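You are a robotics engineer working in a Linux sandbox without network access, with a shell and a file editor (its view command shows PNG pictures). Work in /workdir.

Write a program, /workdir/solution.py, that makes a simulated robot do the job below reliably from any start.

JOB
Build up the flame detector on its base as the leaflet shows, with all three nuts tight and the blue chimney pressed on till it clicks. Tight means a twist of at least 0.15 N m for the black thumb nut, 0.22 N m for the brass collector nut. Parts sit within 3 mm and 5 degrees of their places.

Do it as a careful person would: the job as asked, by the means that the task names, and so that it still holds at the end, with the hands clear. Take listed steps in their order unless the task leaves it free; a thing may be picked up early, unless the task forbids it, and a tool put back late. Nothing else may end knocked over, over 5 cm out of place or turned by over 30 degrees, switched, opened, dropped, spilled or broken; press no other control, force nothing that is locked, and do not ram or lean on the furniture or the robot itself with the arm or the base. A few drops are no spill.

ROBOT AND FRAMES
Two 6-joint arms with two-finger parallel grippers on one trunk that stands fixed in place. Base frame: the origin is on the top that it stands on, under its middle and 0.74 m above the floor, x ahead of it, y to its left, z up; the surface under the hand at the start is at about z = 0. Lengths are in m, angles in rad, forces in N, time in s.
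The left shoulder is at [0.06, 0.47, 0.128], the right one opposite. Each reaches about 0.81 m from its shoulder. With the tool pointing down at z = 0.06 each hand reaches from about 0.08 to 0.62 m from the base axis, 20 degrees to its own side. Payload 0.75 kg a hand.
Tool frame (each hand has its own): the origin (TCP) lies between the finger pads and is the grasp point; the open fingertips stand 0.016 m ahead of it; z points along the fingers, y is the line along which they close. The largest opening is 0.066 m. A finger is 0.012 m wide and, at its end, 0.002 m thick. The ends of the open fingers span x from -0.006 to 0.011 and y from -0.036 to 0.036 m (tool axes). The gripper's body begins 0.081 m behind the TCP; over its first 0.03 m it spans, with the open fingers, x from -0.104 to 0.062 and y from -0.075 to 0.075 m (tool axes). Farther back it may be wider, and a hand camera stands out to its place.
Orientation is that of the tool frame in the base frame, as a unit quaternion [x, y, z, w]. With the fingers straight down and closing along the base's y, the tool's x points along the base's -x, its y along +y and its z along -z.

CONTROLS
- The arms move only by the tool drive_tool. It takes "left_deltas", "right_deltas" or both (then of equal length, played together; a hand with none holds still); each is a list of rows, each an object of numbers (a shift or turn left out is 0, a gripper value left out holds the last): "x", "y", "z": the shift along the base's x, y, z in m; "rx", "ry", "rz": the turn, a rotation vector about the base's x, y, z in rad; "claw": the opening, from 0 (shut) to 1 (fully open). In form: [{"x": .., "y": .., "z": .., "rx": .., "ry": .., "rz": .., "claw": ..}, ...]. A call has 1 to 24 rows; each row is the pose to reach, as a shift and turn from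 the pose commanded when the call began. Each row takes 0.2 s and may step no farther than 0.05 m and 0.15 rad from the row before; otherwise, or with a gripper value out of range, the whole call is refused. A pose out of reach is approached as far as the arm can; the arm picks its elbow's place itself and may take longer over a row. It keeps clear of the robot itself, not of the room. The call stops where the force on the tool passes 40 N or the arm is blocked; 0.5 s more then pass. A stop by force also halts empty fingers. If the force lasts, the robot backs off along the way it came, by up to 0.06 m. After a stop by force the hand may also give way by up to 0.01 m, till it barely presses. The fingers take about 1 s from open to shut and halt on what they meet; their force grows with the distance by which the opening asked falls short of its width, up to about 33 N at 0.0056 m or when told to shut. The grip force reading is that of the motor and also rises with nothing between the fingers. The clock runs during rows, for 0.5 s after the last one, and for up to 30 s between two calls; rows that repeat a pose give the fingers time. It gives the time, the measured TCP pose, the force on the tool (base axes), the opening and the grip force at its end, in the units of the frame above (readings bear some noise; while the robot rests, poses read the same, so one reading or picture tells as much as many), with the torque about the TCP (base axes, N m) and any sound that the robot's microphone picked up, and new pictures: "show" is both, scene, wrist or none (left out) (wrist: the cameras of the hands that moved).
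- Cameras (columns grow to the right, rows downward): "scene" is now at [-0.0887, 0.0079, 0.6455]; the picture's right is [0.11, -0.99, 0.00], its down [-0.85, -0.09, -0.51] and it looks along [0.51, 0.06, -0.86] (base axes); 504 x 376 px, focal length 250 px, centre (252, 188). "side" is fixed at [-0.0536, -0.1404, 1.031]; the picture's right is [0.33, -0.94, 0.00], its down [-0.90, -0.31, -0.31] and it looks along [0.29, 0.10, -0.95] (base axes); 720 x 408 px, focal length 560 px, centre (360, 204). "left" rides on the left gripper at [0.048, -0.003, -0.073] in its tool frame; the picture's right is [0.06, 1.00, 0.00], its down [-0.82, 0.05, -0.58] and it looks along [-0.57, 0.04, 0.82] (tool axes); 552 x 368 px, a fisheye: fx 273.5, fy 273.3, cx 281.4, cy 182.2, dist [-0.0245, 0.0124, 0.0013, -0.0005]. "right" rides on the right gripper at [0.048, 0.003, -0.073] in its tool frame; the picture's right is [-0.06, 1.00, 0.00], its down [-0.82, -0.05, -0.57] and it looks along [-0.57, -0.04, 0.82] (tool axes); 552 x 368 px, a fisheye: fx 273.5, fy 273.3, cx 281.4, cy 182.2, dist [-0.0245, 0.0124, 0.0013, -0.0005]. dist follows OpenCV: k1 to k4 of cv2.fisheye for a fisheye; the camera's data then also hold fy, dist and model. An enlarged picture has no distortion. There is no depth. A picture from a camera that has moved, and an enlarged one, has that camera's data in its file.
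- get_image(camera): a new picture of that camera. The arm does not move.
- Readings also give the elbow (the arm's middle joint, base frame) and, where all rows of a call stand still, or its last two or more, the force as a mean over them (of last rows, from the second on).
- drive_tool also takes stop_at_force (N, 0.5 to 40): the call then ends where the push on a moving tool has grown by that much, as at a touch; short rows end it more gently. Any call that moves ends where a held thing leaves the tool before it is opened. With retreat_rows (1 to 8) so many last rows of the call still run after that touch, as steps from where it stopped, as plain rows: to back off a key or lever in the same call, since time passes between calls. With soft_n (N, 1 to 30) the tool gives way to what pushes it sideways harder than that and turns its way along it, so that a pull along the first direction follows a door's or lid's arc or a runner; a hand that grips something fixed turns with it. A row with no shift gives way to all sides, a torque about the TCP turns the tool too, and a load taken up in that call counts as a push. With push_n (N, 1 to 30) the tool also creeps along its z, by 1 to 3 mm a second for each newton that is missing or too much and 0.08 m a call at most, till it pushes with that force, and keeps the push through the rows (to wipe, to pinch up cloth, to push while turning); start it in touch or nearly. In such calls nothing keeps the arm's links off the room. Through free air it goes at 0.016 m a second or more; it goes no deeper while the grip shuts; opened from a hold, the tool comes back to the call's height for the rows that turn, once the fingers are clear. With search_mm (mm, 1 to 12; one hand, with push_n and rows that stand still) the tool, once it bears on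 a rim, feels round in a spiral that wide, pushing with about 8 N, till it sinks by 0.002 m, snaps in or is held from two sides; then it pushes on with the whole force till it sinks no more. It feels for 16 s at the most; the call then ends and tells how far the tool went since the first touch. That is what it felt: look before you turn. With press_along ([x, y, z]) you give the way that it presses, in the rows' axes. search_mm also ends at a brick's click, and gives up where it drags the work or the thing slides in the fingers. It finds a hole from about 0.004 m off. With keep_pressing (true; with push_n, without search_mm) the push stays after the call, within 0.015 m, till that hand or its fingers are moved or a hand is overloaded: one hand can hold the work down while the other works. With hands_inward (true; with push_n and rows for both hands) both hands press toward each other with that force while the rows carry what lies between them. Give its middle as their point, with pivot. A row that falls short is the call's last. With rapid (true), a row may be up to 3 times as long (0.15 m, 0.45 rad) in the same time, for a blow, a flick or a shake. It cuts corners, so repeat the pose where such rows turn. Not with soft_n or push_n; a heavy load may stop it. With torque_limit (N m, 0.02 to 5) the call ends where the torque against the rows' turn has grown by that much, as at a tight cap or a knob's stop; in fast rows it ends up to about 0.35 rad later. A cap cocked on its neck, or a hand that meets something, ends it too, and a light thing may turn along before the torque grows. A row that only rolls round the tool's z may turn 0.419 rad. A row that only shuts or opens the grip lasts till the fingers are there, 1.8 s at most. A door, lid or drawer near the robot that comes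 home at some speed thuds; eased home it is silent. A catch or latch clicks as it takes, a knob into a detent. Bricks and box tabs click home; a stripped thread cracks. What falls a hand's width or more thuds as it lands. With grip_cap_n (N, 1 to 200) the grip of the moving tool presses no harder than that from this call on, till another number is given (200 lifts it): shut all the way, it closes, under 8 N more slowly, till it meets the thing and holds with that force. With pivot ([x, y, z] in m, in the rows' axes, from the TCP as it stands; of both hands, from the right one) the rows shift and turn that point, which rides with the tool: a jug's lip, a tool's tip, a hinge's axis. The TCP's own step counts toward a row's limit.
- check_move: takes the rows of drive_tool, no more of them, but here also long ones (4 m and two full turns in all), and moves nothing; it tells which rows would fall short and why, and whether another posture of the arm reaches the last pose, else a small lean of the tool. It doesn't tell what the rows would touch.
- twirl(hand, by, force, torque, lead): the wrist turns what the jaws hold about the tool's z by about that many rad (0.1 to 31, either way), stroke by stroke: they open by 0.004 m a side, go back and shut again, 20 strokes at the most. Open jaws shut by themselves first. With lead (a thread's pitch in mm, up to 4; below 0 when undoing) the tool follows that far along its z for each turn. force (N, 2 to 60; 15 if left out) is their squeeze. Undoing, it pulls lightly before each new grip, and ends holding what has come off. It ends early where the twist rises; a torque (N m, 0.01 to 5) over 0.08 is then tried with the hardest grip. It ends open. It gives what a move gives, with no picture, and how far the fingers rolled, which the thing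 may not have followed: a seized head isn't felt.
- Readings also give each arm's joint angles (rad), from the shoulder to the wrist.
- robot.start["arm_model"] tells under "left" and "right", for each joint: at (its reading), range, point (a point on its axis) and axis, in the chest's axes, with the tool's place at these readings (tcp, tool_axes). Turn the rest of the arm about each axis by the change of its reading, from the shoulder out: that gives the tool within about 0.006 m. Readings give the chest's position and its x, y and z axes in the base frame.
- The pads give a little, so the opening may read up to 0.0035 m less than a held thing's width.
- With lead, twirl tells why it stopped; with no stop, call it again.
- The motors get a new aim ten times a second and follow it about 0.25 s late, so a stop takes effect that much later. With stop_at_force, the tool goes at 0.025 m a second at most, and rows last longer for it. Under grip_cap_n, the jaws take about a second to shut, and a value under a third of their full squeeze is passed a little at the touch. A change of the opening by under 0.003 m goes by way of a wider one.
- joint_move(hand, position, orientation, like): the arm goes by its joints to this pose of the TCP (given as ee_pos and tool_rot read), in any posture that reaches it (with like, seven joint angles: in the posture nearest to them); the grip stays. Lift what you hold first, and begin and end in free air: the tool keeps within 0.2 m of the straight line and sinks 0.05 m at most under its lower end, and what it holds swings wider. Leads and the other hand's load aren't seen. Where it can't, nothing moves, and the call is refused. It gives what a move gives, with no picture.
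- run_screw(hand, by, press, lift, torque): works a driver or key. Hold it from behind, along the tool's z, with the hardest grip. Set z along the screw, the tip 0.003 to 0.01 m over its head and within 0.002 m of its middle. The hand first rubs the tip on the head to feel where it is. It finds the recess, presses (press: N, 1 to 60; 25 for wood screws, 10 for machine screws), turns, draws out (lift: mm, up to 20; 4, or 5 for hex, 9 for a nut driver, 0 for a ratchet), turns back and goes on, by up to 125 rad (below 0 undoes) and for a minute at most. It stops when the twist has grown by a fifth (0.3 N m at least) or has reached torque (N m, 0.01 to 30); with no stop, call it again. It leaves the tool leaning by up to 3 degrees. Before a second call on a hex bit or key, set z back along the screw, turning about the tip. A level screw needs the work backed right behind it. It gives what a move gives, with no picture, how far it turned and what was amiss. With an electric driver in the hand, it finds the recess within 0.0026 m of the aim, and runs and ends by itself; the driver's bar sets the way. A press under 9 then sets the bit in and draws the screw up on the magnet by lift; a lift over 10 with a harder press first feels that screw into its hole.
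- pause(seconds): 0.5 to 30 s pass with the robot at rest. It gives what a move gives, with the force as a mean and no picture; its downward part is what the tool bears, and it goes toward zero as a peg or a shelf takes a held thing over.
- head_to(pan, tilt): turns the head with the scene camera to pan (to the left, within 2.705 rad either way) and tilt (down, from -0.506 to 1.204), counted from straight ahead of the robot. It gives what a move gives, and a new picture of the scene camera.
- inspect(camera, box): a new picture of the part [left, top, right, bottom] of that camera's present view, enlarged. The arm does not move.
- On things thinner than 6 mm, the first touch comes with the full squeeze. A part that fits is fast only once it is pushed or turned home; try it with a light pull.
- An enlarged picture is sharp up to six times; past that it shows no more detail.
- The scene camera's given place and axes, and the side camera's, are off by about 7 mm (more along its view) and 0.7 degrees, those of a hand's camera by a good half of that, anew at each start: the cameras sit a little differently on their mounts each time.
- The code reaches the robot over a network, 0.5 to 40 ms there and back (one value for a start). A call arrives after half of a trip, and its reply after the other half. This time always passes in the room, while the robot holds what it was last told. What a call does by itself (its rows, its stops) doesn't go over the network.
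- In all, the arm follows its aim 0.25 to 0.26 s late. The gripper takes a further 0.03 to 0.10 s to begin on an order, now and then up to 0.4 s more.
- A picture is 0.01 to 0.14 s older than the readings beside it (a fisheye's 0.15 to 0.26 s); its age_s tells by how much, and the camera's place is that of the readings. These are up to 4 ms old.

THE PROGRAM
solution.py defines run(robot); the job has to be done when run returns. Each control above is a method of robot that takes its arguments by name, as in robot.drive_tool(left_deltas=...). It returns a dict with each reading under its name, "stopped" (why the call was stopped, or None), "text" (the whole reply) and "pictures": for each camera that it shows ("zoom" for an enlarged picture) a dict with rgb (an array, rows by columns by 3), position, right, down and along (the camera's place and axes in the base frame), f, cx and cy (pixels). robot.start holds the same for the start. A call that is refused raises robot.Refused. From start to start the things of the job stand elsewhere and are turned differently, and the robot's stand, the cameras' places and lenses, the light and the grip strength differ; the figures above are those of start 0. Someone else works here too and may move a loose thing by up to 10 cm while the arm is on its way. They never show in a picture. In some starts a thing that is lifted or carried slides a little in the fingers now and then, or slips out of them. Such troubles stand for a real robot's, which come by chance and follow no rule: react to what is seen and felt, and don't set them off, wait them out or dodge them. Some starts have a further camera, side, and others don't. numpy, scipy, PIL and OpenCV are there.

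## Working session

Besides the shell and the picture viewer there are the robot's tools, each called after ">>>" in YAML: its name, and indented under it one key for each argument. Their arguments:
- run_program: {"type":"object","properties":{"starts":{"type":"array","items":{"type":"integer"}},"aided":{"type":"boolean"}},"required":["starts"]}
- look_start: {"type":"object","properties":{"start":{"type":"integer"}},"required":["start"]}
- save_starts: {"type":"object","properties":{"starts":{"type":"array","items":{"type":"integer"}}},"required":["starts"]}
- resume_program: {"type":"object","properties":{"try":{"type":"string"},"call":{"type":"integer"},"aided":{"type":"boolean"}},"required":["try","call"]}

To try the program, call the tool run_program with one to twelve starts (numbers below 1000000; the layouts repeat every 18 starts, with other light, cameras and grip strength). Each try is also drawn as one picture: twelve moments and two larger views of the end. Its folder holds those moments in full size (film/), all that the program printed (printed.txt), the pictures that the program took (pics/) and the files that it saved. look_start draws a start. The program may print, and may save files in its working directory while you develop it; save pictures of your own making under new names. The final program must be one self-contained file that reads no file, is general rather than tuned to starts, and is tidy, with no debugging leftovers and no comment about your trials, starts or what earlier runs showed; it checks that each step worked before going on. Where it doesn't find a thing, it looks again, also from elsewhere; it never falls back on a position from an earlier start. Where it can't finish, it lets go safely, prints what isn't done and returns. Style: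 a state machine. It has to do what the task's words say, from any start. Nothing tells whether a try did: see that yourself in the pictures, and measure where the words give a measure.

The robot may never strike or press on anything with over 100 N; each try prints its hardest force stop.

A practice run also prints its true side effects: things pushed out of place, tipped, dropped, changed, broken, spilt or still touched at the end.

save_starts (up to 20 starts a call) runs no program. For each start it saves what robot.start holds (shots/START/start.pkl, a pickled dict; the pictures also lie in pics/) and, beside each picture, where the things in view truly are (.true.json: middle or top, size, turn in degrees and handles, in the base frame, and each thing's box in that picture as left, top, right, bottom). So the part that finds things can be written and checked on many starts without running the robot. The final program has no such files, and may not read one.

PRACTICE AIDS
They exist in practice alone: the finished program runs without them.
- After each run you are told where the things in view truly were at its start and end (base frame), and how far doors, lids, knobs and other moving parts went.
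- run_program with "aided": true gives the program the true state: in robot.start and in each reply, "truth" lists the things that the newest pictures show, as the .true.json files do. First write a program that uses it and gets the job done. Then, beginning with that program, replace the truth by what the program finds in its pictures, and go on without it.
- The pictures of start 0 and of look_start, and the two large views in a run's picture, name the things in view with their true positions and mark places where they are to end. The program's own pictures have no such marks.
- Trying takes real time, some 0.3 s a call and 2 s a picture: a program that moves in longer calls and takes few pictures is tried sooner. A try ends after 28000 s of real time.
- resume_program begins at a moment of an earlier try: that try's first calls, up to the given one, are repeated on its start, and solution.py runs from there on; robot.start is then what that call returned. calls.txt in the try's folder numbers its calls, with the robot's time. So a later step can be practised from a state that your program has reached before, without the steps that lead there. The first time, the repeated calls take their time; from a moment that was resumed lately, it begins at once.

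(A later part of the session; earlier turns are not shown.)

View /tmp/m0.png

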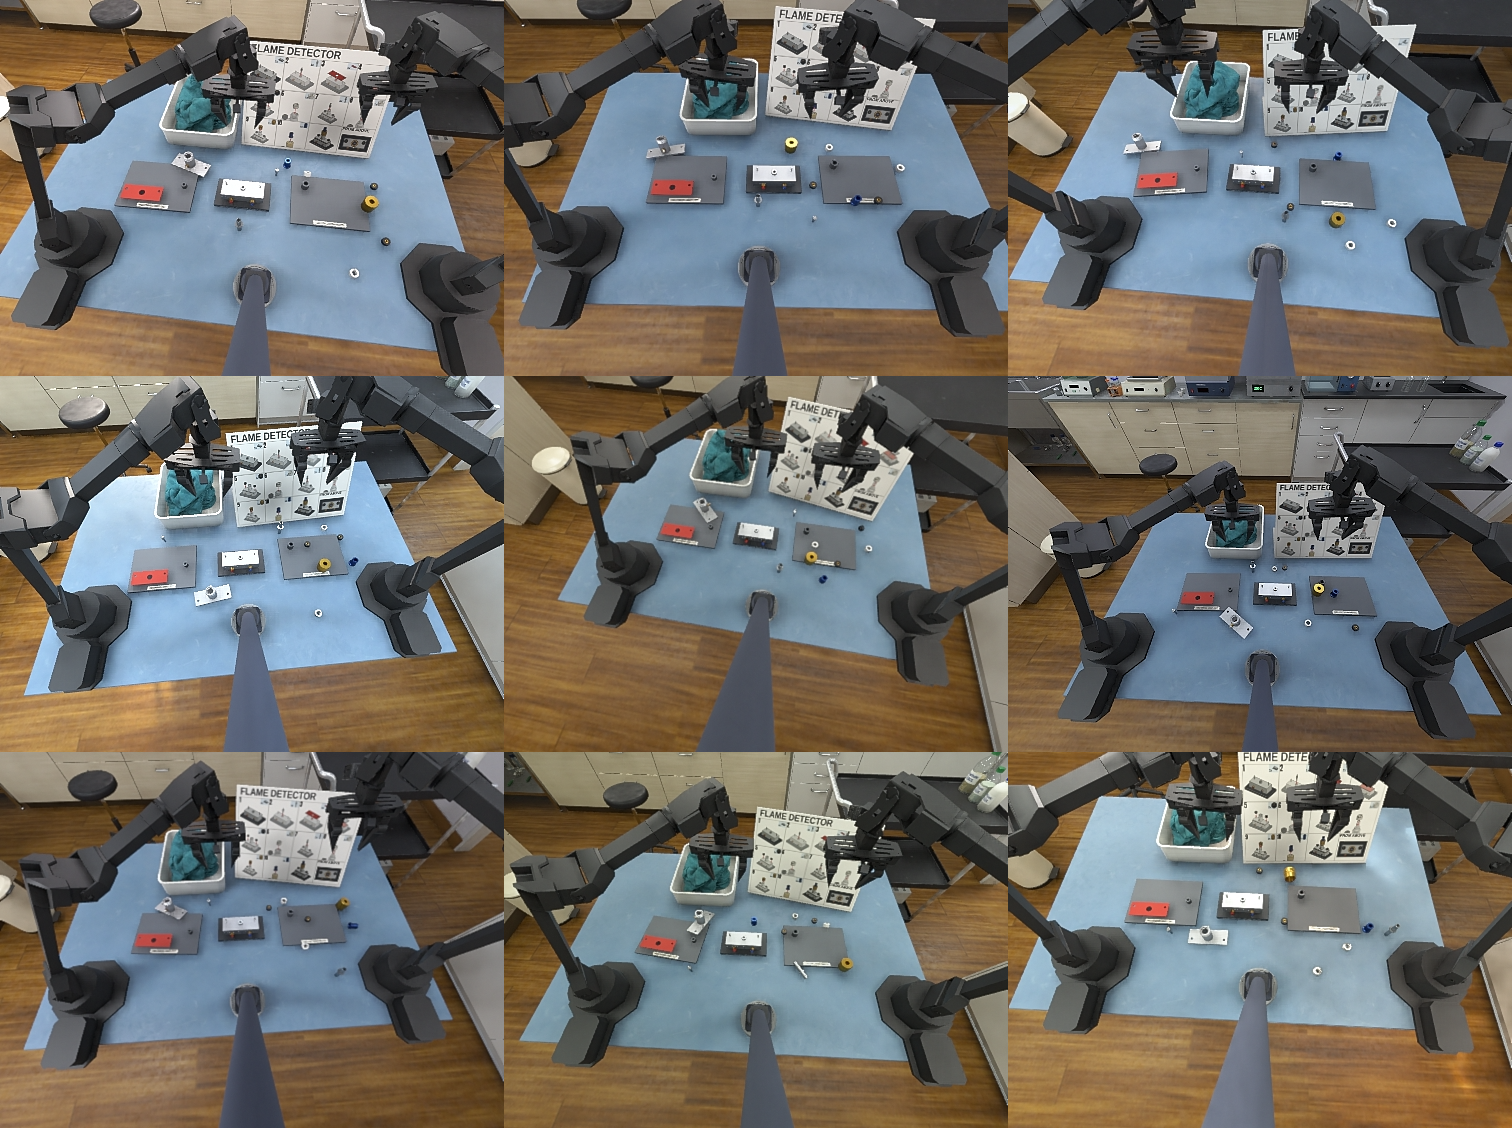

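View /tmp/m1.png

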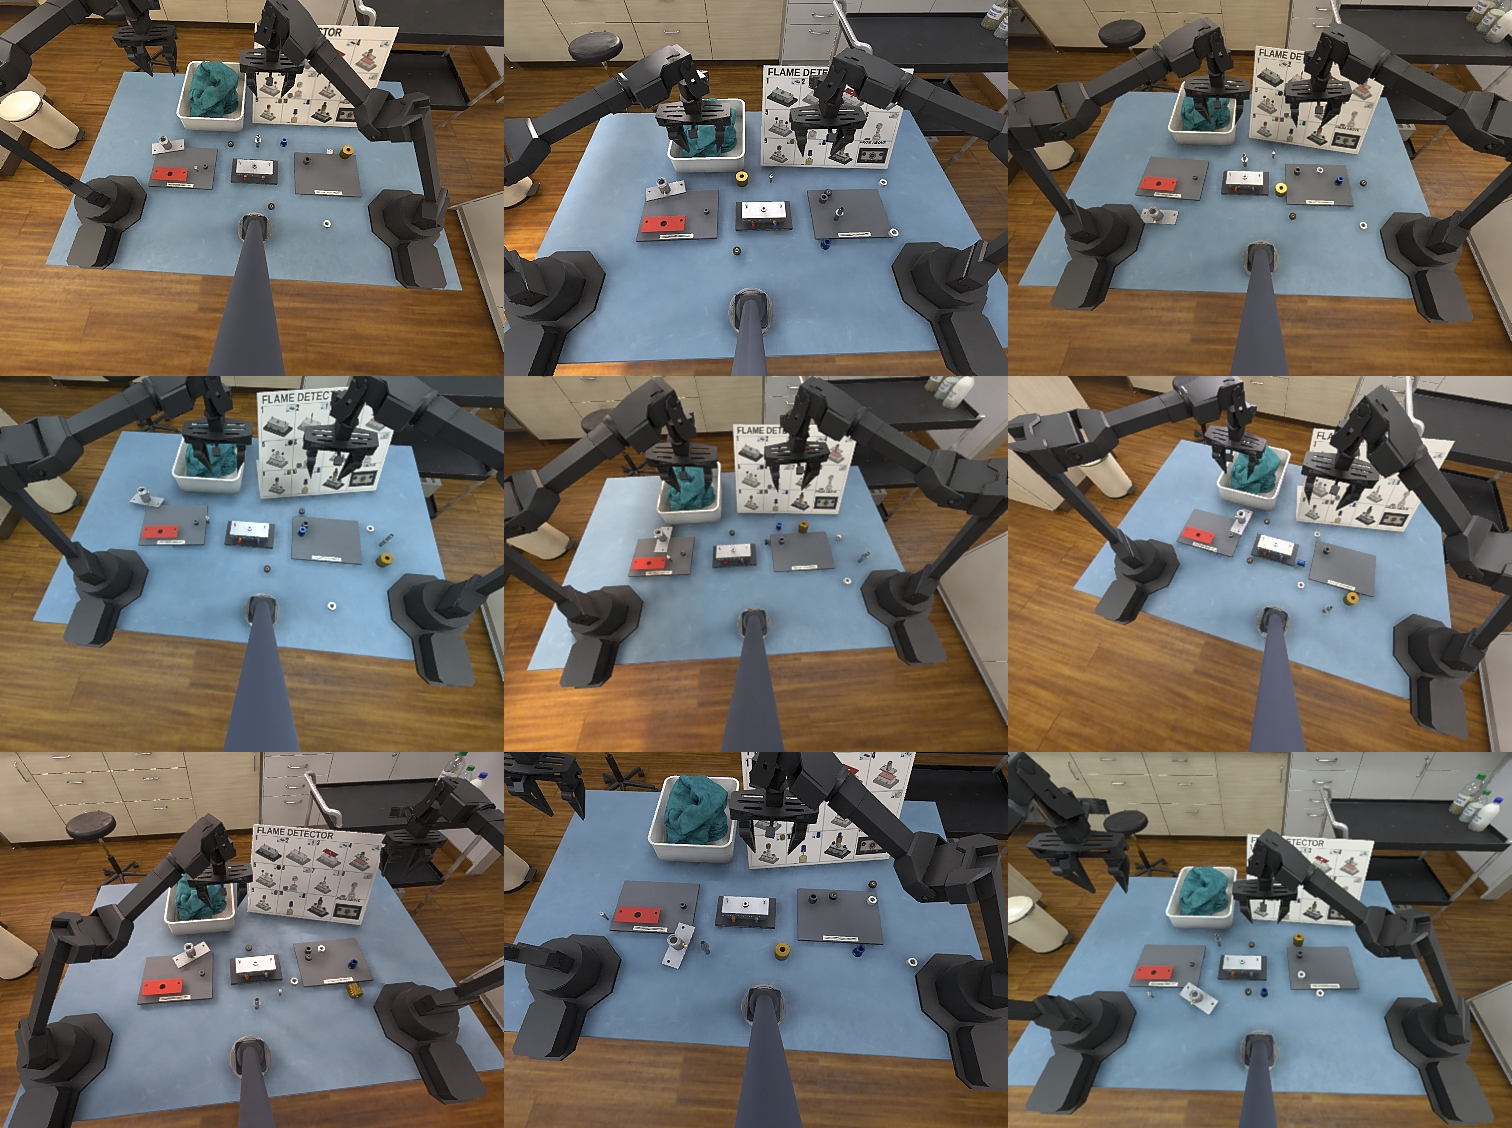

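```bash
cd /workdir; cat > /tmp/tab.py <<'E'
import json,glob,collections
T=collections.defaultdict(list)
for i in range(18):
    seen={}
    for f in glob.glob(f'shots/{i}/pics/*.true.json'):
        for t in json.load(open(f))['things']:
            seen[(t['name'],tuple(t['centre']))]=t
    for t in seen.values(): T[t['name']].append((i,t))
for n,l in T.items():
    if 'shirt' in n: continue
    print(n)
    for i,t in l: print('  ',i,t['centre'],t.get('size'),'yaw',t.get('yaw'),'tilt',t.get('tilt'),t.get('foot_top_z'),{k:v for k,v in t.items() if k not in('name','centre','size','yaw','tilt','foot_top_z','box')} or '')
E
python3 /tmp/tab.py
```

```text
flame jet
   0 [0.338, -0.033, 0.02] [0.01, 0.01, 0.04] yaw -18.0 tilt 0 [0.0, 0.04] 
   1 [0.128, -0.146, 0.02] [0.01, 0.01, 0.04] yaw 19.0 tilt 0 [0.0, 0.04] 
   2 [0.336, 0.107, 0.02] [0.01, 0.01, 0.04] yaw -70.0 tilt 0 [0.0, 0.04] 
   3 [0.32, 0.282, 0.02] [0.01, 0.01, 0.04] yaw -34.0 tilt 0 [0.0, 0.04] 
   4 [0.37, -0.068, 0.02] [0.01, 0.01, 0.04] yaw -60.0 tilt 0 [0.0, 0.04] 
   5 [0.169, 0.314, 0.02] [0.01, 0.01, 0.04] yaw -72.0 tilt 0 [0.0, 0.04] 
   6 [0.367, 0.123, 0.02] [0.01, 0.01, 0.04] yaw -130.0 tilt 0 [0.0, 0.04] 
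   7 [0.145, 0.227, 0.02] [0.01, 0.01, 0.04] yaw 10.0 tilt 0 [0.0, 0.04] 
   8 [0.155, 0.271, 0.02] [0.01, 0.01, 0.04] yaw 76.0 tilt 0 [0.0, 0.04] 
   9 [0.193, 0.207, 0.03] [0.01, 0.01, 0.04] yaw 47.0 tilt 0 [0.01, 0.05] 
   10 [0.379, -0.069, 0.02] [0.01, 0.01, 0.04] yaw -61.0 tilt 0 [0.0, 0.04] 
   11 [0.37, -0.036, 0.02] [0.01, 0.01, 0.04] yaw 54.0 tilt 0 [0.0, 0.04] 
   12 [0.292, 0.207, 0.02] [0.01, 0.01, 0.04] yaw -129.0 tilt 0 [0.0, 0.04] 
   13 [0.244, 0.289, 0.03] [0.01, 0.01, 0.04] yaw -74.0 tilt 0 [0.01, 0.05] 
   14 [0.176, 0.256, 0.02] [0.01, 0.01, 0.04] yaw -46.0 tilt 0 [0.0, 0.04] 
   15 [0.165, -0.104, 0.02] [0.01, 0.01, 0.04] yaw -15.0 tilt 0 [0.0, 0.04] 
   16 [0.216, 0.437, 0.02] [0.01, 0.01, 0.04] yaw 151.0 tilt 0 [0.0, 0.04] 
   17 [0.148, 0.333, 0.02] [0.01, 0.01, 0.04] yaw -17.0 tilt 0 [0.0, 0.04] 
red gasket
   0 [0.223, 0.352, 0.019] [0.116, 0.046, 0.002] yaw -89.0 tilt 0 [0.018, 0.02] 
   1 [0.219, 0.25, 0.019] [0.116, 0.046, 0.002] yaw -90.0 tilt 0 [0.018, 0.02] 
   2 [0.221, 0.35, 0.019] [0.116, 0.046, 0.002] yaw -82.0 tilt 0 [0.018, 0.02] 
   3 [0.174, 0.313, 0.019] [0.116, 0.046, 0.002] yaw -90.0 tilt 0 [0.018, 0.02] 
   4 [0.224, 0.348, 0.019] [0.116, 0.046, 0.002] yaw -90.0 tilt 0 [0.018, 0.02] 
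   5 [0.223, 0.244, 0.019] [0.116, 0.046, 0.002] yaw -89.0 tilt 0 [0.018, 0.02] 
   6 [0.221, 0.304, 0.019] [0.116, 0.046, 0.002] yaw -94.0 tilt 0 [0.018, 0.02] 
   7 [0.234, 0.357, 0.019] [0.116, 0.046, 0.002] yaw -97.0 tilt 0 [0.018, 0.02] 
   8 [0.224, 0.348, 0.019] [0.116, 0.046, 0.002] yaw -90.0 tilt 0 [0.018, 0.02] 
   9 [0.174, 0.298, 0.019] [0.116, 0.046, 0.002] yaw -90.0 tilt 0 [0.018, 0.02] 
   10 [0.231, 0.24, 0.019] [0.116, 0.046, 0.002] yaw -89.0 tilt 0 [0.018, 0.02] 
   11 [0.237, 0.353, 0.019] [0.116, 0.046, 0.002] yaw -93.0 tilt 0 [0.018, 0.02] 
   12 [0.234, 0.358, 0.019] [0.116, 0.046, 0.002] yaw -84.0 tilt 0 [0.018, 0.02] 
   13 [0.237, 0.367, 0.019] [0.116, 0.046, 0.002] yaw -91.0 tilt 0 [0.018, 0.02] 
   14 [0.224, 0.348, 0.019] [0.116, 0.046, 0.002] yaw -90.0 tilt 0 [0.018, 0.02] 
   15 [0.219, 0.244, 0.019] [0.116, 0.046, 0.002] yaw -91.0 tilt 0 [0.018, 0.02] 
   16 [0.224, 0.348, 0.019] [0.116, 0.046, 0.002] yaw -90.0 tilt 0 [0.018, 0.02] 
   17 [0.224, 0.348, 0.019] [0.116, 0.046, 0.002] yaw -90.0 tilt 0 [0.018, 0.02] 
detector housing
   0 [0.336, 0.236, 0.036] [0.116, 0.05, 0.052] yaw -108.0 tilt 0 [0.01, 0.062] 
   1 [0.355, 0.296, 0.033] [0.116, 0.05, 0.052] yaw -78.0 tilt 19 [0.0, 0.065] 
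   2 [0.353, 0.443, 0.03] [0.116, 0.05, 0.052] yaw 103.0 tilt 14 [-0.001, 0.061] 
   3 [0.1, 0.109, 0.026] [0.116, 0.05, 0.052] yaw 99.0 tilt 0 [0.0, 0.052] 
   4 [0.335, 0.272, 0.036] [0.116, 0.05, 0.052] yaw 44.0 tilt 0 [0.01, 0.062] 
   5 [0.137, 0.095, 0.031] [0.116, 0.05, 0.052] yaw -127.0 tilt 6 [0.0, 0.063] 
   6 [0.348, 0.264, 0.034] [0.116, 0.05, 0.052] yaw -121.0 tilt 10 [0.0, 0.068] 
   7 [0.338, 0.227, 0.036] [0.116, 0.05, 0.052] yaw 158.0 tilt 9 [0.0, 0.071] 
   8 [0.149, 0.158, 0.026] [0.116, 0.05, 0.052] yaw 91.0 tilt 0 [0.0, 0.052] 
   9 [0.287, 0.33, 0.036] [0.116, 0.05, 0.052] yaw 103.0 tilt 0 [0.01, 0.062] 
   10 [0.343, 0.254, 0.036] [0.116, 0.05, 0.052] yaw -76.0 tilt 0 [0.01, 0.062] 
   11 [0.123, 0.329, 0.026] [0.116, 0.05, 0.052] yaw -92.0 tilt 0 [0.0, 0.052] 
   12 [0.367, 0.445, 0.032] [0.116, 0.05, 0.052] yaw 81.0 tilt 10 [-0.001, 0.064] 
   13 [0.341, 0.334, 0.036] [0.116, 0.05, 0.052] yaw 177.0 tilt 0 [0.01, 0.062] 
   14 [0.334, 0.217, 0.036] [0.116, 0.05, 0.052] yaw 175.0 tilt 0 [0.01, 0.062] 
   15 [0.326, 0.163, 0.036] [0.116, 0.05, 0.052] yaw -61.0 tilt 0 [0.01, 0.062] 
   16 [0.144, 0.223, 0.032] [0.116, 0.05, 0.052] yaw -14.0 tilt 6 [0.0, 0.065] 
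   17 [0.142, 0.19, 0.032] [0.116, 0.05, 0.052] yaw -120.0 tilt 7 [0.0, 0.064] 
white insulator
   0 [0.348, -0.128, 0.011] [0.022, 0.022, 0.012] yaw 129.0 tilt 40 [-0.003, 0.026] 
   0 [0.063, -0.245, 0.006] [0.022, 0.022, 0.012] yaw 155.0 tilt 0 [0.0, 0.012] 
   1 [0.371, -0.218, 0.006] [0.022, 0.022, 0.012] yaw -19.0 tilt 0 [0.0, 0.012] 
   1 [0.297, -0.422, 0.006] [0.022, 0.022, 0.012] yaw 141.0 tilt 0 [0.0, 0.012] 
   2 [0.07, -0.218, 0.006] [0.022, 0.022, 0.012] yaw 37.0 tilt 0 [0.0, 0.012] 
   2 [0.141, -0.337, 0.006] [0.022, 0.022, 0.012] yaw 73.0 tilt 0 [0.0, 0.012] 
   3 [0.01, -0.218, 0.006] [0.022, 0.022, 0.012] yaw 75.0 tilt 0 [0.0, 0.012] 
   3 [0.323, -0.313, 0.006] [0.022, 0.022, 0.012] yaw 161.0 tilt 0 [0.0, 0.012] 
   4 [0.27, -0.346, 0.006] [0.022, 0.022, 0.012] yaw 155.0 tilt 0 [0.0, 0.012] 
   4 [0.248, -0.153, 0.016] [0.022, 0.022, 0.012] yaw -171.0 tilt 0 [0.01, 0.022] 
   5 [0.369, -0.04, 0.006] [0.022, 0.022, 0.012] yaw 173.0 tilt 0 [0.0, 0.012] 
   5 [0.147, -0.153, 0.006] [0.022, 0.022, 0.012] yaw 16.0 tilt 0 [0.0, 0.012] 
   6 [0.173, -0.204, 0.012] [0.022, 0.022, 0.012] yaw -92.0 tilt 44 [-0.001, 0.024] 
   6 [0.366, -0.157, 0.006] [0.022, 0.022, 0.012] yaw 155.0 tilt 0 [0.0, 0.012] 
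   7 [0.386, -0.127, 0.006] [0.022, 0.022, 0.012] yaw -172.0 tilt 0 [0.0, 0.012] 
   7 [0.348, -0.241, 0.011] [0.022, 0.022, 0.012] yaw 80.0 tilt 39 [-0.002, 0.024] 
   8 [0.058, -0.164, 0.006] [0.022, 0.022, 0.012] yaw 101.0 tilt 0 [0.0, 0.012] 
   8 [0.136, -0.255, 0.006] [0.022, 0.022, 0.012] yaw -126.0 tilt 0 [0.0, 0.012] 
   9 [0.298, -0.257, 0.011] [0.022, 0.022, 0.012] yaw 161.0 tilt 40 [-0.002, 0.024] 
   9 [0.034, -0.227, 0.006] [0.022, 0.022, 0.012] yaw 157.0 tilt 0 [0.0, 0.012] 
   10 [0.188, -0.396, 0.016] [0.022, 0.022, 0.012] yaw -17.0 tilt 0 [0.01, 0.022] 
   10 [0.363, -0.425, 0.006] [0.022, 0.022, 0.012] yaw -129.0 tilt 0 [0.0, 0.012] 
   11 [0.308, -0.2, 0.016] [0.022, 0.022, 0.012] yaw 97.0 tilt 0 [0.01, 0.022] 
   11 [0.114, -0.316, 0.006] [0.022, 0.022, 0.012] yaw -164.0 tilt 0 [0.0, 0.012] 
   12 [0.04, -0.2, 0.006] [0.022, 0.022, 0.012] yaw -15.0 tilt 0 [0.0, 0.012] 
   12 [0.311, -0.337, 0.006] [0.022, 0.022, 0.012] yaw -78.0 tilt 0 [0.0, 0.012] 
   13 [0.129, -0.328, 0.006] [0.022, 0.022, 0.012] yaw 98.0 tilt 0 [0.0, 0.012] 
   13 [0.307, -0.343, 0.006] [0.022, 0.022, 0.012] yaw -111.0 tilt 0 [0.0, 0.012] 
   14 [0.366, -0.078, 0.006] [0.022, 0.022, 0.012] yaw 118.0 tilt 0 [0.0, 0.012] 
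   14 [0.149, -0.059, 0.006] [0.022, 0.022, 0.012] yaw -162.0 tilt 0 [0.0, 0.012] 
   15 [0.201, -0.155, 0.006] [0.022, 0.022, 0.012] yaw 120.0 tilt 0 [0.0, 0.012] 
   15 [0.303, -0.267, 0.016] [0.022, 0.022, 0.012] yaw 158.0 tilt 0 [0.01, 0.022] 
   16 [0.135, -0.364, 0.006] [0.022, 0.022, 0.012] yaw -52.0 tilt 0 [0.0, 0.012] 
   16 [0.305, -0.281, 0.016] [0.022, 0.022, 0.012] yaw 136.0 tilt 0 [0.01, 0.022] 
   17 [0.169, -0.186, 0.006] [0.022, 0.022, 0.012] yaw 71.0 tilt 0 [0.0, 0.012] 
   17 [0.227, -0.132, 0.016] [0.022, 0.022, 0.012] yaw -6.0 tilt 0 [0.01, 0.022] 
collector tube
   0 [0.149, 0.057, 0.033] [0.021, 0.021, 0.065] yaw -52.0 tilt 0 [0.0, 0.065] 
   1 [0.174, 0.004, 0.033] [0.021, 0.021, 0.065] yaw 105.0 tilt 0 [0.0, 0.065] 
   2 [0.129, -0.039, 0.033] [0.021, 0.021, 0.065] yaw 30.0 tilt 0 [0.0, 0.065] 
   3 [0.319, -0.142, 0.033] [0.021, 0.021, 0.065] yaw 85.0 tilt 0 [0.0, 0.065] 
   4 [0.133, -0.039, 0.033] [0.021, 0.021, 0.065] yaw 59.0 tilt 0 [0.0, 0.065] 
   5 [0.359, 0.048, 0.033] [0.021, 0.021, 0.065] yaw -71.0 tilt 0 [0.0, 0.065] 
   6 [0.069, -0.288, 0.033] [0.021, 0.021, 0.065] yaw -148.0 tilt 0 [0.0, 0.065] 
   7 [0.163, -0.133, 0.012] [0.021, 0.021, 0.065] yaw -68.0 tilt 101 [-0.009, 0.033] 
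   8 [0.185, -0.38, 0.033] [0.021, 0.021, 0.065] yaw -36.0 tilt 0 [0.0, 0.065] 
   9 [0.313, 0.004, 0.033] [0.021, 0.021, 0.065] yaw 103.0 tilt 0 [0.0, 0.065] 
   10 [0.237, -0.247, 0.043] [0.021, 0.021, 0.065] yaw 99.0 tilt 0 [0.01, 0.075] 
   11 [0.332, 0.066, 0.033] [0.021, 0.021, 0.065] yaw -129.0 tilt 0 [0.0, 0.065] 
   12 [0.258, -0.369, 0.033] [0.021, 0.021, 0.065] yaw 117.0 tilt 0 [0.0, 0.065] 
   13 [0.205, -0.398, 0.033] [0.021, 0.021, 0.065] yaw -126.0 tilt 0 [0.0, 0.065] 
   14 [0.087, -0.151, 0.033] [0.021, 0.021, 0.065] yaw 117.0 tilt 0 [0.0, 0.065] 
   15 [0.134, -0.031, 0.033] [0.021, 0.021, 0.065] yaw -129.0 tilt 0 [0.0, 0.065] 
   16 [0.135, 0.151, 0.033] [0.021, 0.021, 0.065] yaw -58.0 tilt 0 [0.0, 0.065] 
   17 [0.348, 0.152, 0.033] [0.021, 0.021, 0.065] yaw 40.0 tilt 0 [0.0, 0.065] 
black thumb nut
   0 [0.327, -0.329, 0.007] [0.022, 0.022, 0.014] yaw 52.0 tilt 0 [0.0, 0.014] 
   0 [0.155, -0.337, 0.007] [0.022, 0.022, 0.014] yaw -126.0 tilt 0 [0.0, 0.014] 
   1 [0.236, -0.155, 0.007] [0.022, 0.022, 0.014] yaw -107.0 tilt 0 [0.0, 0.014] 
   1 [0.185, -0.328, 0.017] [0.022, 0.022, 0.014] yaw -7.0 tilt 0 [0.01, 0.024] 
   2 [0.388, 0.004, 0.007] [0.022, 0.022, 0.014] yaw 172.0 tilt 0 [0.0, 0.014] 
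   2 [0.169, -0.055, 0.007] [0.022, 0.022, 0.014] yaw 176.0 tilt 0 [0.0, 0.014] 
   3 [0.251, -0.231, 0.017] [0.022, 0.022, 0.014] yaw 49.0 tilt 0 [0.01, 0.024] 
   3 [0.275, -0.361, 0.007] [0.022, 0.022, 0.014] yaw -82.0 tilt 0 [0.0, 0.014] 
   4 [0.187, -0.233, 0.017] [0.022, 0.022, 0.014] yaw -84.0 tilt 0 [0.01, 0.024] 
   4 [0.349, -0.32, 0.011] [0.022, 0.022, 0.014] yaw -157.0 tilt 90 [-0.003, 0.024] 
   5 [0.136, -0.312, 0.007] [0.022, 0.022, 0.014] yaw -157.0 tilt 0 [0.0, 0.014] 
   5 [0.376, -0.083, 0.007] [0.022, 0.022, 0.014] yaw -111.0 tilt 0 [0.0, 0.014] 
   6 [0.336, -0.097, 0.007] [0.022, 0.022, 0.014] yaw 178.0 tilt 0 [0.0, 0.014] 
   6 [0.273, -0.229, 0.017] [0.022, 0.022, 0.014] yaw 141.0 tilt 0 [0.01, 0.024] 
   7 [0.367, -0.199, 0.007] [0.022, 0.022, 0.014] yaw -179.0 tilt 0 [0.0, 0.014] 
   7 [0.306, -0.081, 0.017] [0.022, 0.022, 0.014] yaw 155.0 tilt 0 [0.01, 0.024] 
   8 [0.392, 0.017, 0.007] [0.022, 0.022, 0.014] yaw 14.0 tilt 0 [0.0, 0.014] 
   8 [0.209, -0.069, 0.007] [0.022, 0.022, 0.014] yaw 170.0 tilt 0 [0.0, 0.014] 
   9 [0.312, 0.104, 0.007] [0.022, 0.022, 0.014] yaw 170.0 tilt 0 [0.0, 0.014] 
   9 [0.081, -0.051, 0.007] [0.022, 0.022, 0.014] yaw 105.0 tilt 0 [0.0, 0.014] 
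   10 [0.323, -0.24, 0.017] [0.022, 0.022, 0.014] yaw 1.0 tilt 0 [0.01, 0.024] 
   10 [0.151, 0.035, 0.007] [0.022, 0.022, 0.014] yaw -27.0 tilt 0 [0.0, 0.014] 
   11 [0.267, -0.348, 0.007] [0.022, 0.022, 0.014] yaw 117.0 tilt 0 [0.0, 0.014] 
   11 [0.138, -0.098, 0.007] [0.022, 0.022, 0.014] yaw -28.0 tilt 0 [0.0, 0.014] 
   12 [0.364, -0.111, 0.007] [0.022, 0.022, 0.014] yaw -43.0 tilt 0 [0.0, 0.014] 
   12 [0.137, -0.006, 0.007] [0.022, 0.022, 0.014] yaw -169.0 tilt 0 [0.0, 0.014] 
   13 [0.358, 0.069, 0.007] [0.022, 0.022, 0.014] yaw 138.0 tilt 0 [0.0, 0.014] 
   13 [0.304, -0.063, 0.011] [0.022, 0.022, 0.014] yaw -2.0 tilt 90 [-0.005, 0.026] 
   14 [0.366, 0.122, 0.007] [0.022, 0.022, 0.014] yaw 91.0 tilt 0 [0.0, 0.014] 
   14 [0.185, 0.135, 0.007] [0.022, 0.022, 0.014] yaw 96.0 tilt 0 [0.0, 0.014] 
   15 [0.274, -0.216, 0.017] [0.022, 0.022, 0.014] yaw -111.0 tilt 0 [0.01, 0.024] 
   15 [0.337, -0.026, 0.007] [0.022, 0.022, 0.014] yaw -26.0 tilt 0 [0.0, 0.014] 
   16 [0.313, -0.176, 0.017] [0.022, 0.022, 0.014] yaw -70.0 tilt 0 [0.01, 0.024] 
   16 [0.364, -0.293, 0.007] [0.022, 0.022, 0.014] yaw 122.0 tilt 0 [0.0, 0.014] 
   17 [0.169, 0.038, 0.007] [0.022, 0.022, 0.014] yaw 46.0 tilt 0 [0.0, 0.014] 
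   17 [0.348, 0.035, 0.007] [0.022, 0.022, 0.014] yaw -32.0 tilt 0 [0.0, 0.014] 
brass collector nut
   0 [0.254, -0.299, 0.027] [0.038, 0.038, 0.034] yaw -146.0 tilt 0 [0.01, 0.044] 
   1 [0.37, -0.096, 0.017] [0.038, 0.038, 0.034] yaw 29.0 tilt 0 [0.0, 0.034] 
   2 [0.135, -0.183, 0.017] [0.038, 0.038, 0.034] yaw -74.0 tilt 0 [0.0, 0.034] 
   3 [0.16, -0.265, 0.027] [0.038, 0.038, 0.034] yaw -33.0 tilt 0 [0.01, 0.044] 
   4 [0.187, -0.139, 0.027] [0.038, 0.038, 0.034] yaw 45.0 tilt 0 [0.01, 0.044] 
   5 [0.265, -0.2, 0.027] [0.038, 0.038, 0.034] yaw 4.0 tilt 0 [0.01, 0.044] 
   6 [0.328, -0.369, 0.022] [0.038, 0.038, 0.034] yaw 15.0 tilt 18 [-0.001, 0.045] 
   7 [0.182, -0.278, 0.027] [0.038, 0.038, 0.034] yaw -101.0 tilt 0 [0.01, 0.044] 
   8 [0.375, -0.084, 0.019] [0.038, 0.038, 0.034] yaw 96.0 tilt 90 [-0.007, 0.046] 
   9 [0.288, -0.309, 0.027] [0.038, 0.038, 0.034] yaw -168.0 tilt 0 [0.01, 0.044] 
   10 [0.38, 0.022, 0.017] [0.038, 0.038, 0.034] yaw 151.0 tilt 0 [0.0, 0.034] 
   11 [0.226, -0.061, 0.017] [0.038, 0.038, 0.034] yaw 44.0 tilt 0 [0.0, 0.034] 
   12 [0.196, -0.364, 0.017] [0.038, 0.038, 0.034] yaw -142.0 tilt 0 [0.0, 0.034] 
   13 [0.356, -0.211, 0.022] [0.038, 0.038, 0.034] yaw -7.0 tilt 20 [-0.001, 0.045] 
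   14 [0.147, -0.223, 0.017] [0.038, 0.038, 0.034] yaw 156.0 tilt 0 [0.0, 0.034] 
   15 [0.148, -0.323, 0.018] [0.038, 0.038, 0.034] yaw 97.0 tilt 90 [-0.005, 0.042] 
   16 [0.141, -0.039, 0.017] [0.038, 0.038, 0.034] yaw 61.0 tilt 0 [0.0, 0.034] 
   17 [0.363, -0.133, 0.022] [0.038, 0.038, 0.034] yaw 94.0 tilt 16 [0.0, 0.044] 
blue chimney
   0 [0.38, -0.065, 0.014] [0.024, 0.024, 0.028] yaw -178.0 tilt 0 [0.0, 0.028] 
   1 [0.183, -0.266, 0.024] [0.024, 0.024, 0.028] yaw -142.0 tilt 0 [0.01, 0.038] 
   2 [0.352, -0.202, 0.014] [0.024, 0.024, 0.028] yaw 96.0 tilt 0 [0.0, 0.028] 
   3 [0.171, -0.378, 0.014] [0.024, 0.024, 0.028] yaw 84.0 tilt 0 [0.0, 0.028] 
   4 [0.126, -0.189, 0.014] [0.024, 0.024, 0.028] yaw -6.0 tilt 0 [0.0, 0.028] 
   5 [0.257, -0.261, 0.024] [0.024, 0.024, 0.028] yaw 180.0 tilt 0 [0.01, 0.038] 
   6 [0.24, -0.389, 0.011] [0.024, 0.024, 0.028] yaw -2.0 tilt 95 [-0.007, 0.029] 
   7 [0.349, 0.03, 0.014] [0.024, 0.024, 0.028] yaw 64.0 tilt 0 [0.0, 0.028] 
   8 [0.198, -0.322, 0.014] [0.024, 0.024, 0.028] yaw -13.0 tilt 0 [0.0, 0.028] 
   9 [0.328, -0.092, 0.014] [0.024, 0.024, 0.028] yaw 145.0 tilt 0 [0.0, 0.028] 
   10 [0.163, -0.205, 0.014] [0.024, 0.024, 0.028] yaw 79.0 tilt 0 [0.0, 0.028] 
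   11 [0.265, -0.26, 0.024] [0.024, 0.024, 0.028] yaw 18.0 tilt 0 [0.01, 0.038] 
   12 [0.272, -0.109, 0.024] [0.024, 0.024, 0.028] yaw -3.0 tilt 0 [0.01, 0.038] 
   13 [0.374, -0.118, 0.014] [0.024, 0.024, 0.028] yaw -23.0 tilt 0 [0.0, 0.028] 
   14 [0.229, -0.043, 0.011] [0.024, 0.024, 0.028] yaw -4.0 tilt 95 [-0.005, 0.027] 
   15 [0.233, -0.347, 0.024] [0.024, 0.024, 0.028] yaw -101.0 tilt 0 [0.01, 0.038] 
   16 [0.156, -0.233, 0.014] [0.024, 0.024, 0.028] yaw -70.0 tilt 0 [0.0, 0.028] 
   17 [0.167, -0.012, 0.014] [0.024, 0.024, 0.028] yaw 28.0 tilt 0 [0.0, 0.028] 
detector base
   0 [0.255, 0.06, 0.03] [0.16, 0.09, 0.06] yaw -90.0 tilt 0 [0.0, 0.06] 
   1 [0.255, -0.04, 0.03] [0.16, 0.09, 0.06] yaw -90.0 tilt 0 [0.0, 0.06] 
   2 [0.255, 0.06, 0.03] [0.16, 0.09, 0.06] yaw -90.0 tilt 0 [0.0, 0.06] 
   3 [0.205, 0.01, 0.03] [0.16, 0.09, 0.06] yaw -90.0 tilt 0 [0.0, 0.06] 
   4 [0.255, 0.06, 0.03] [0.16, 0.09, 0.06] yaw -90.0 tilt 0 [0.0, 0.06] 
   5 [0.255, -0.04, 0.03] [0.16, 0.09, 0.06] yaw -90.0 tilt 0 [0.0, 0.06] 
   6 [0.255, 0.01, 0.03] [0.16, 0.09, 0.06] yaw -90.0 tilt 0 [0.0, 0.06] 
   7 [0.255, 0.06, 0.03] [0.16, 0.09, 0.06] yaw -90.0 tilt 0 [0.0, 0.06] 
   8 [0.255, 0.06, 0.03] [0.16, 0.09, 0.06] yaw -90.0 tilt 0 [0.0, 0.06] 
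   9 [0.205, 0.01, 0.03] [0.16, 0.09, 0.06] yaw -90.0 tilt 0 [0.0, 0.06] 
   10 [0.255, -0.04, 0.03] [0.16, 0.09, 0.06] yaw -90.0 tilt 0 [0.0, 0.06] 
   11 [0.255, 0.06, 0.03] [0.16, 0.09, 0.06] yaw -90.0 tilt 0 [0.0, 0.06] 
   12 [0.255, 0.06, 0.03] [0.16, 0.09, 0.06] yaw -90.0 tilt 0 [0.0, 0.06] 
   13 [0.255, 0.06, 0.03] [0.16, 0.09, 0.06] yaw -90.0 tilt 0 [0.0, 0.06] 
   14 [0.255, 0.06, 0.03] [0.16, 0.09, 0.06] yaw -90.0 tilt 0 [0.0, 0.06] 
   15 [0.255, -0.04, 0.03] [0.16, 0.09, 0.06] yaw -90.0 tilt 0 [0.0, 0.06] 
   16 [0.255, 0.06, 0.03] [0.16, 0.09, 0.06] yaw -90.0 tilt 0 [0.0, 0.06] 
   17 [0.255, 0.06, 0.03] [0.16, 0.09, 0.06] yaw -90.0 tilt 0 [0.0, 0.06] 
detector leaflet
   0 [0.537, -0.122, 0.133] [0.42, 0.193, 0.265] yaw -92.0 tilt 0 [0.0, 0.265] 
   1 [0.571, -0.238, 0.133] [0.42, 0.193, 0.265] yaw -99.0 tilt 0 [0.0, 0.265] 
   2 [0.546, -0.159, 0.133] [0.42, 0.193, 0.265] yaw -83.0 tilt 0 [0.0, 0.265] 
   3 [0.463, -0.191, 0.133] [0.42, 0.193, 0.265] yaw -87.0 tilt 0 [0.0, 0.265] 
   4 [0.527, -0.178, 0.133] [0.42, 0.193, 0.265] yaw -101.0 tilt 0 [0.0, 0.265] 
   5 [0.532, -0.248, 0.133] [0.42, 0.193, 0.265] yaw -88.0 tilt 0 [0.0, 0.265] 
   6 [0.554, -0.199, 0.133] [0.42, 0.193, 0.265] yaw -100.0 tilt 0 [0.0, 0.265] 
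   7 [0.555, -0.16, 0.133] [0.42, 0.193, 0.265] yaw -101.0 tilt 0 [0.0, 0.265] 
   8 [0.532, -0.131, 0.133] [0.42, 0.193, 0.265] yaw -86.0 tilt 0 [0.0, 0.265] 
   9 [0.512, -0.18, 0.133] [0.42, 0.193, 0.265] yaw -90.0 tilt 0 [0.0, 0.265] 
   10 [0.528, -0.254, 0.133] [0.42, 0.193, 0.265] yaw -93.0 tilt 0 [0.0, 0.265] 
   11 [0.522, -0.163, 0.133] [0.42, 0.193, 0.265] yaw -100.0 tilt 0 [0.0, 0.265] 
   12 [0.538, -0.153, 0.133] [0.42, 0.193, 0.265] yaw -80.0 tilt 0 [0.0, 0.265] 
   13 [0.541, -0.171, 0.133] [0.42, 0.193, 0.265] yaw -95.0 tilt 0 [0.0, 0.265] 
   14 [0.539, -0.176, 0.133] [0.42, 0.193, 0.265] yaw -80.0 tilt 0 [0.0, 0.265] 
   15 [0.543, -0.264, 0.133] [0.42, 0.193, 0.265] yaw -105.0 tilt 0 [0.0, 0.265] 
   16 [0.527, -0.131, 0.133] [0.42, 0.193, 0.265] yaw -82.0 tilt 0 [0.0, 0.265] 
   17 [0.557, -0.152, 0.133] [0.42, 0.193, 0.265] yaw -94.0 tilt 0 [0.0, 0.265] 
collector board
   0 [0.26, -0.19, 0.016] [0.22, 0.16, 0.032] yaw -90.0 tilt 0 [0.0, 0.032] 
   1 [0.26, -0.29, 0.016] [0.22, 0.16, 0.032] yaw -90.0 tilt 0 [0.0, 0.032] 
   2 [0.26, -0.19, 0.016] [0.22, 0.16, 0.032] yaw -90.0 tilt 0 [0.0, 0.032] 
   3 [0.21, -0.24, 0.016] [0.22, 0.16, 0.032] yaw -90.0 tilt 0 [0.0, 0.032] 
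   4 [0.26, -0.19, 0.016] [0.22, 0.16, 0.032] yaw -90.0 tilt 0 [0.0, 0.032] 
   5 [0.26, -0.29, 0.016] [0.22, 0.16, 0.032] yaw -90.0 tilt 0 [0.0, 0.032] 
   6 [0.26, -0.24, 0.016] [0.22, 0.16, 0.032] yaw -90.0 tilt 0 [0.0, 0.032] 
   7 [0.26, -0.19, 0.016] [0.22, 0.16, 0.032] yaw -90.0 tilt 0 [0.0, 0.032] 
   8 [0.26, -0.19, 0.016] [0.22, 0.16, 0.032] yaw -90.0 tilt 0 [0.0, 0.032] 
   9 [0.21, -0.24, 0.016] [0.22, 0.16, 0.032] yaw -90.0 tilt 0 [0.0, 0.032] 
   10 [0.26, -0.29, 0.016] [0.22, 0.16, 0.032] yaw -90.0 tilt 0 [0.0, 0.032] 
   11 [0.26, -0.19, 0.016] [0.22, 0.16, 0.032] yaw -90.0 tilt 0 [0.0, 0.032] 
   12 [0.26, -0.19, 0.016] [0.22, 0.16, 0.032] yaw -90.0 tilt 0 [0.0, 0.032] 
   13 [0.26, -0.19, 0.016] [0.22, 0.16, 0.032] yaw -90.0 tilt 0 [0.0, 0.032] 
   14 [0.26, -0.19, 0.016] [0.22, 0.16, 0.032] yaw -90.0 tilt 0 [0.0, 0.032] 
   15 [0.26, -0.29, 0.016] [0.22, 0.16, 0.032] yaw -90.0 tilt 0 [0.0, 0.032] 
   16 [0.26, -0.19, 0.016] [0.22, 0.16, 0.032] yaw -90.0 tilt 0 [0.0, 0.032] 
   17 [0.264, -0.204, 0.016] [0.22, 0.16, 0.032] yaw -88.0 tilt 0 [0.0, 0.032] 
housing board
   0 [0.259, 0.315, 0.013] [0.22, 0.16, 0.025] yaw -89.0 tilt 0 [0.0, 0.025] 
   1 [0.255, 0.212, 0.013] [0.22, 0.16, 0.025] yaw -90.0 tilt 0 [0.0, 0.025] 
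   2 [0.262, 0.318, 0.013] [0.22, 0.16, 0.025] yaw -82.0 tilt 0 [0.0, 0.025] 
   3 [0.21, 0.275, 0.013] [0.22, 0.16, 0.025] yaw -90.0 tilt 0 [0.0, 0.025] 
   4 [0.26, 0.31, 0.013] [0.22, 0.16, 0.025] yaw -90.0 tilt 0 [0.0, 0.025] 
   5 [0.26, 0.207, 0.013] [0.22, 0.16, 0.025] yaw -89.0 tilt 0 [0.0, 0.025] 
   6 [0.254, 0.264, 0.013] [0.22, 0.16, 0.025] yaw -94.0 tilt 0 [0.0, 0.025] 
   7 [0.265, 0.315, 0.013] [0.22, 0.16, 0.025] yaw -97.0 tilt 0 [0.0, 0.025] 
   8 [0.26, 0.31, 0.013] [0.22, 0.16, 0.025] yaw -90.0 tilt 0 [0.0, 0.025] 
   9 [0.21, 0.26, 0.013] [0.22, 0.16, 0.025] yaw -90.0 tilt 0 [0.0, 0.025] 
   10 [0.267, 0.202, 0.013] [0.22, 0.16, 0.025] yaw -89.0 tilt 0 [0.0, 0.025] 
   11 [0.27, 0.313, 0.013] [0.22, 0.16, 0.025] yaw -93.0 tilt 0 [0.0, 0.025] 
   12 [0.273, 0.324, 0.013] [0.22, 0.16, 0.025] yaw -84.0 tilt 0 [0.0, 0.025] 
   13 [0.272, 0.328, 0.013] [0.22, 0.16, 0.025] yaw -91.0 tilt 0 [0.0, 0.025] 
   14 [0.26, 0.31, 0.013] [0.22, 0.16, 0.025] yaw -90.0 tilt 0 [0.0, 0.025] 
   15 [0.254, 0.206, 0.013] [0.22, 0.16, 0.025] yaw -91.0 tilt 0 [0.0, 0.025] 
   16 [0.26, 0.31, 0.013] [0.22, 0.16, 0.025] yaw -90.0 tilt 0 [0.0, 0.025] 
   17 [0.26, 0.31, 0.013] [0.22, 0.16, 0.025] yaw -90.0 tilt 0 [0.0, 0.025] 
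white laundry tub
   0 [0.56, 0.23, 0.038] [0.23, 0.28, 0.075] yaw -90.0 tilt 0 [0.0, 0.075] 
   1 [0.56, 0.13, 0.038] [0.23, 0.28, 0.075] yaw -90.0 tilt 0 [0.0, 0.075] 
   2 [0.56, 0.23, 0.038] [0.23, 0.28, 0.075] yaw -90.0 tilt 0 [0.0, 0.075] 
   3 [0.51, 0.18, 0.038] [0.23, 0.28, 0.075] yaw -90.0 tilt 0 [0.0, 0.075] 
   4 [0.56, 0.23, 0.038] [0.23, 0.28, 0.075] yaw -90.0 tilt 0 [0.0, 0.075] 
   5 [0.56, 0.13, 0.038] [0.23, 0.28, 0.075] yaw -90.0 tilt 0 [0.0, 0.075] 
   6 [0.56, 0.18, 0.038] [0.23, 0.28, 0.075] yaw -90.0 tilt 0 [0.0, 0.075] 
   7 [0.56, 0.23, 0.038] [0.23, 0.28, 0.075] yaw -90.0 tilt 0 [0.0, 0.075] 
   8 [0.56, 0.23, 0.038] [0.23, 0.28, 0.075] yaw -90.0 tilt 0 [0.0, 0.075] 
   9 [0.51, 0.18, 0.038] [0.23, 0.28, 0.075] yaw -90.0 tilt 0 [0.0, 0.075] 
   10 [0.56, 0.13, 0.038] [0.23, 0.28, 0.075] yaw -90.0 tilt 0 [0.0, 0.075] 
   11 [0.56, 0.23, 0.038] [0.23, 0.28, 0.075] yaw -90.0 tilt 0 [0.0, 0.075] 
   12 [0.56, 0.23, 0.038] [0.23, 0.28, 0.075] yaw -90.0 tilt 0 [0.0, 0.075] 
   13 [0.56, 0.23, 0.038] [0.23, 0.28, 0.075] yaw -90.0 tilt 0 [0.0, 0.075] 
   14 [0.56, 0.23, 0.038] [0.23, 0.28, 0.075] yaw -90.0 tilt 0 [0.0, 0.075] 
   15 [0.56, 0.13, 0.038] [0.23, 0.28, 0.075] yaw -90.0 tilt 0 [0.0, 0.075] 
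   16 [0.56, 0.23, 0.038] [0.23, 0.28, 0.075] yaw -90.0 tilt 0 [0.0, 0.075] 
   17 [0.56, 0.23, 0.038] [0.23, 0.28, 0.075] yaw -90.0 tilt 0 [0.0, 0.075] 
```

```bash
cd /workdir; cat > solution.py <<'E'
import numpy as np
def rows(d,n): return [dict(x=d[0]*k/n,y=d[1]*k/n,z=d[2]*k/n) for k in range(1,n+1)]
def run(robot):
    r=robot.drive_tool(left_deltas=rows([-0.05,0.35,0.05],12),right_deltas=rows([-0.1,-0.2,0.05],12),show='both')
    print(r['text'])
    r=robot.head_to(pan=-0.2,tilt=0.7)
    p=r['pictures']['scene']
    def px(P):
        d=np.array(P)-p['position']; z=d@p['along']
        return np.array([p['cx']+p['f']*(d@p['right'])/z,p['cy']+p['f']*(d@p['down'])/z])
    pts=np.array([px([0.44,0.1,0]),px([0.44,-0.34,0]),px([0.63,0.1,0.27]),px([0.63,-0.34,0.27])])
    l,t=pts.min(0); rr,b=pts.max(0)
    print(l,t,rr,b)
    z=robot.inspect(camera='scene',box=[int(l),int(t),int(rr),int(b)])
    print(z['text'],z['pictures']['zoom']['rgb'].shape)
    w=(rr-l)/2;h=(b-t)/2
    for i in range(2):
        for j in range(2):
            z=robot.inspect(camera='scene',box=[int(l+j*w),int(t+i*h),int(l+j*w+w),int(t+i*h+h)])
            print(z['pictures']['zoom']['rgb'].shape)
    r=robot.get_image(camera='side')
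    z=robot.inspect(camera='side',box=[330,0,610,180])
    z=robot.inspect(camera='side',box=[255,150,365,240])
    z=robot.inspect(camera='side',box=[190,90,290,170])
E
```

```text
(no output)
```

>>> run_program:
  starts: [0]
  aided: true

```text
start 0: the program ran to its end; ended at 4 s after 11 calls; force stops 0; side effects: none; picture: runs/002_start0/film.png
truly, at the start (base frame, m): flame jet middle [0.338, -0.033, 0.02], turned -18.0 degrees; red gasket middle [0.223, 0.352, 0.019], turned -89.0 degrees; detector housing middle [0.336, 0.236, 0.036], turned -108.0 degrees; white insulator middle [0.348, -0.128, 0.011], turned 129.0 degrees; collector tube middle [0.149, 0.057, 0.033], turned -52.0 degrees; white insulator middle [0.063, -0.245, 0.006], turned 155.0 degrees; black thumb nut middle [0.327, -0.329, 0.007], turned 52.0 degrees; black thumb nut middle [0.155, -0.337, 0.007], turned -126.0 degrees; brass collector nut middle [0.254, -0.299, 0.027], turned -146.0 degrees; blue chimney middle [0.38, -0.065, 0.014], turned -178.0 degrees; detector base middle [0.255, 0.06, 0.03], turned -90.0 degrees; detector leaflet middle [0.537, -0.122, 0.133], turned -92.0 degrees; collector board middle [0.26, -0.19, 0.016], turned -90.0 degrees; teal t-shirt middle [0.558, 0.241, 0.054]; housing board middle [0.259, 0.315, 0.013], turned -89.0 degrees; white laundry tub middle [0.56, 0.23, 0.038], turned -90.0 degrees
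truly, at the end (base frame, m): flame jet middle [0.338, -0.033, 0.02], turned -18.0 degrees; red gasket middle [0.223, 0.352, 0.019], turned -89.0 degrees; detector housing middle [0.336, 0.236, 0.036], turned -108.0 degrees; white insulator middle [0.348, -0.128, 0.011], turned 129.0 degrees; collector tube middle [0.149, 0.057, 0.033], turned -52.0 degrees; white insulator middle [0.063, -0.245, 0.006], turned 155.0 degrees; black thumb nut middle [0.327, -0.329, 0.007], turned 52.0 degrees; black thumb nut middle [0.155, -0.337, 0.007], turned -126.0 degrees; brass collector nut middle [0.254, -0.299, 0.027], turned -146.0 degrees; blue chimney middle [0.38, -0.065, 0.014], turned -178.0 degrees; housing board middle [0.259, 0.315, 0.013], turned -89.0 degrees; collector board middle [0.26, -0.19, 0.016], turned -90.0 degrees; teal t-shirt middle [0.558, 0.241, 0.054]; white laundry tub middle [0.56, 0.23, 0.038], turned -90.0 degrees
t: 3.0
left_ee_pos: [0.2969, 0.4268, 0.2782]
left_tool_rot: [0.002, 1.0, -0.001, -0.004]
left_contact_force: [3.6, -1.2, 1.8]
left_ft_torque: [-0.08, -0.17, -0.04]
left_grip_width: 0.066
left_grip_force: 0.0
left_joint angles: [0.178, -0.372, 0.0, 1.78, 0.003, 1.742, 0.175]
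left_elbow: [0.0061, 0.4825, 0.4298]
right_ee_pos: [0.2872, -0.4503, 0.2765]
right_tool_rot: [-0.002, 1.0, 0.002, -0.003]
right_contact_force: [3.3, 0.8, 0.9]
right_ft_torque: [0.06, -0.15, -0.03]
right_grip_width: 0.0662
right_grip_force: 0.0
right_joint angles: [0.084, -0.417, 0.0, 1.82, 0.003, 1.742, 0.08]
right_elbow: [-0.0054, -0.4781, 0.4243]
left joints allow a turn about the tool's z of: [3.142, -2.793]
right joints allow a turn about the tool's z of: [2.967, -3.142]
chest position: [0.0, 0.0001, 0.1279]
chest axes: [[1.0, 0.0, 0.0], [0.0, 1.0, 0.0], [0.0, 0.0, 1.0]]
head pan, tilt: [0.11, 1.035]
168.62831353167337 135.21439111463837 313.85942549001675 252.9832133294385
3.21 times; it has an f, cx and cy of its own (376, 504, 3)
(376, 504, 3)
(376, 504, 3)
(376, 504, 3)
(376, 504, 3)
```

```bash
cd /workdir; ls -R runs/002_start0; cat runs/002_start0/calls.txt
```

```text
runs/002_start0:
calls.txt
film
film.png
pics
printed.txt
solution.py

runs/002_start0/film:
00_0s.png
01_0s.png
02_3s.png
03_3s.png
04_3s.png
05_3s.png
06_4s.png
07_4s.png
08_4s.png
09_4s.png
10_4s.png
11_4s.png

runs/002_start0/pics:
000_left.json
000_left.png
000_right.json
000_right.png
000_scene.json
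000_scene.png
000_side.json
000_side.png
001_left.json
001_left.png
001_right.json
001_right.png
001_scene.json
001_scene.png
002_scene.json
002_scene.png
003_zoom.json
003_zoom.png
004_zoom.json
004_zoom.png
005_zoom.json
005_zoom.png
006_zoom.json
006_zoom.png
007_zoom.json
007_zoom.png
008_side.json
008_side.png
009_zoom.json
009_zoom.png
010_zoom.json
010_zoom.png
011_zoom.json
011_zoom.png
1 3.0 s drive_tool
2 4.2 s head_to
3 4.2 s inspect
4 4.3 s inspect
5 4.3 s inspect
6 4.3 s inspect
7 4.3 s inspect
8 4.3 s get_image
9 4.3 s inspect
10 4.4 s inspect
11 4.4 s inspect
```

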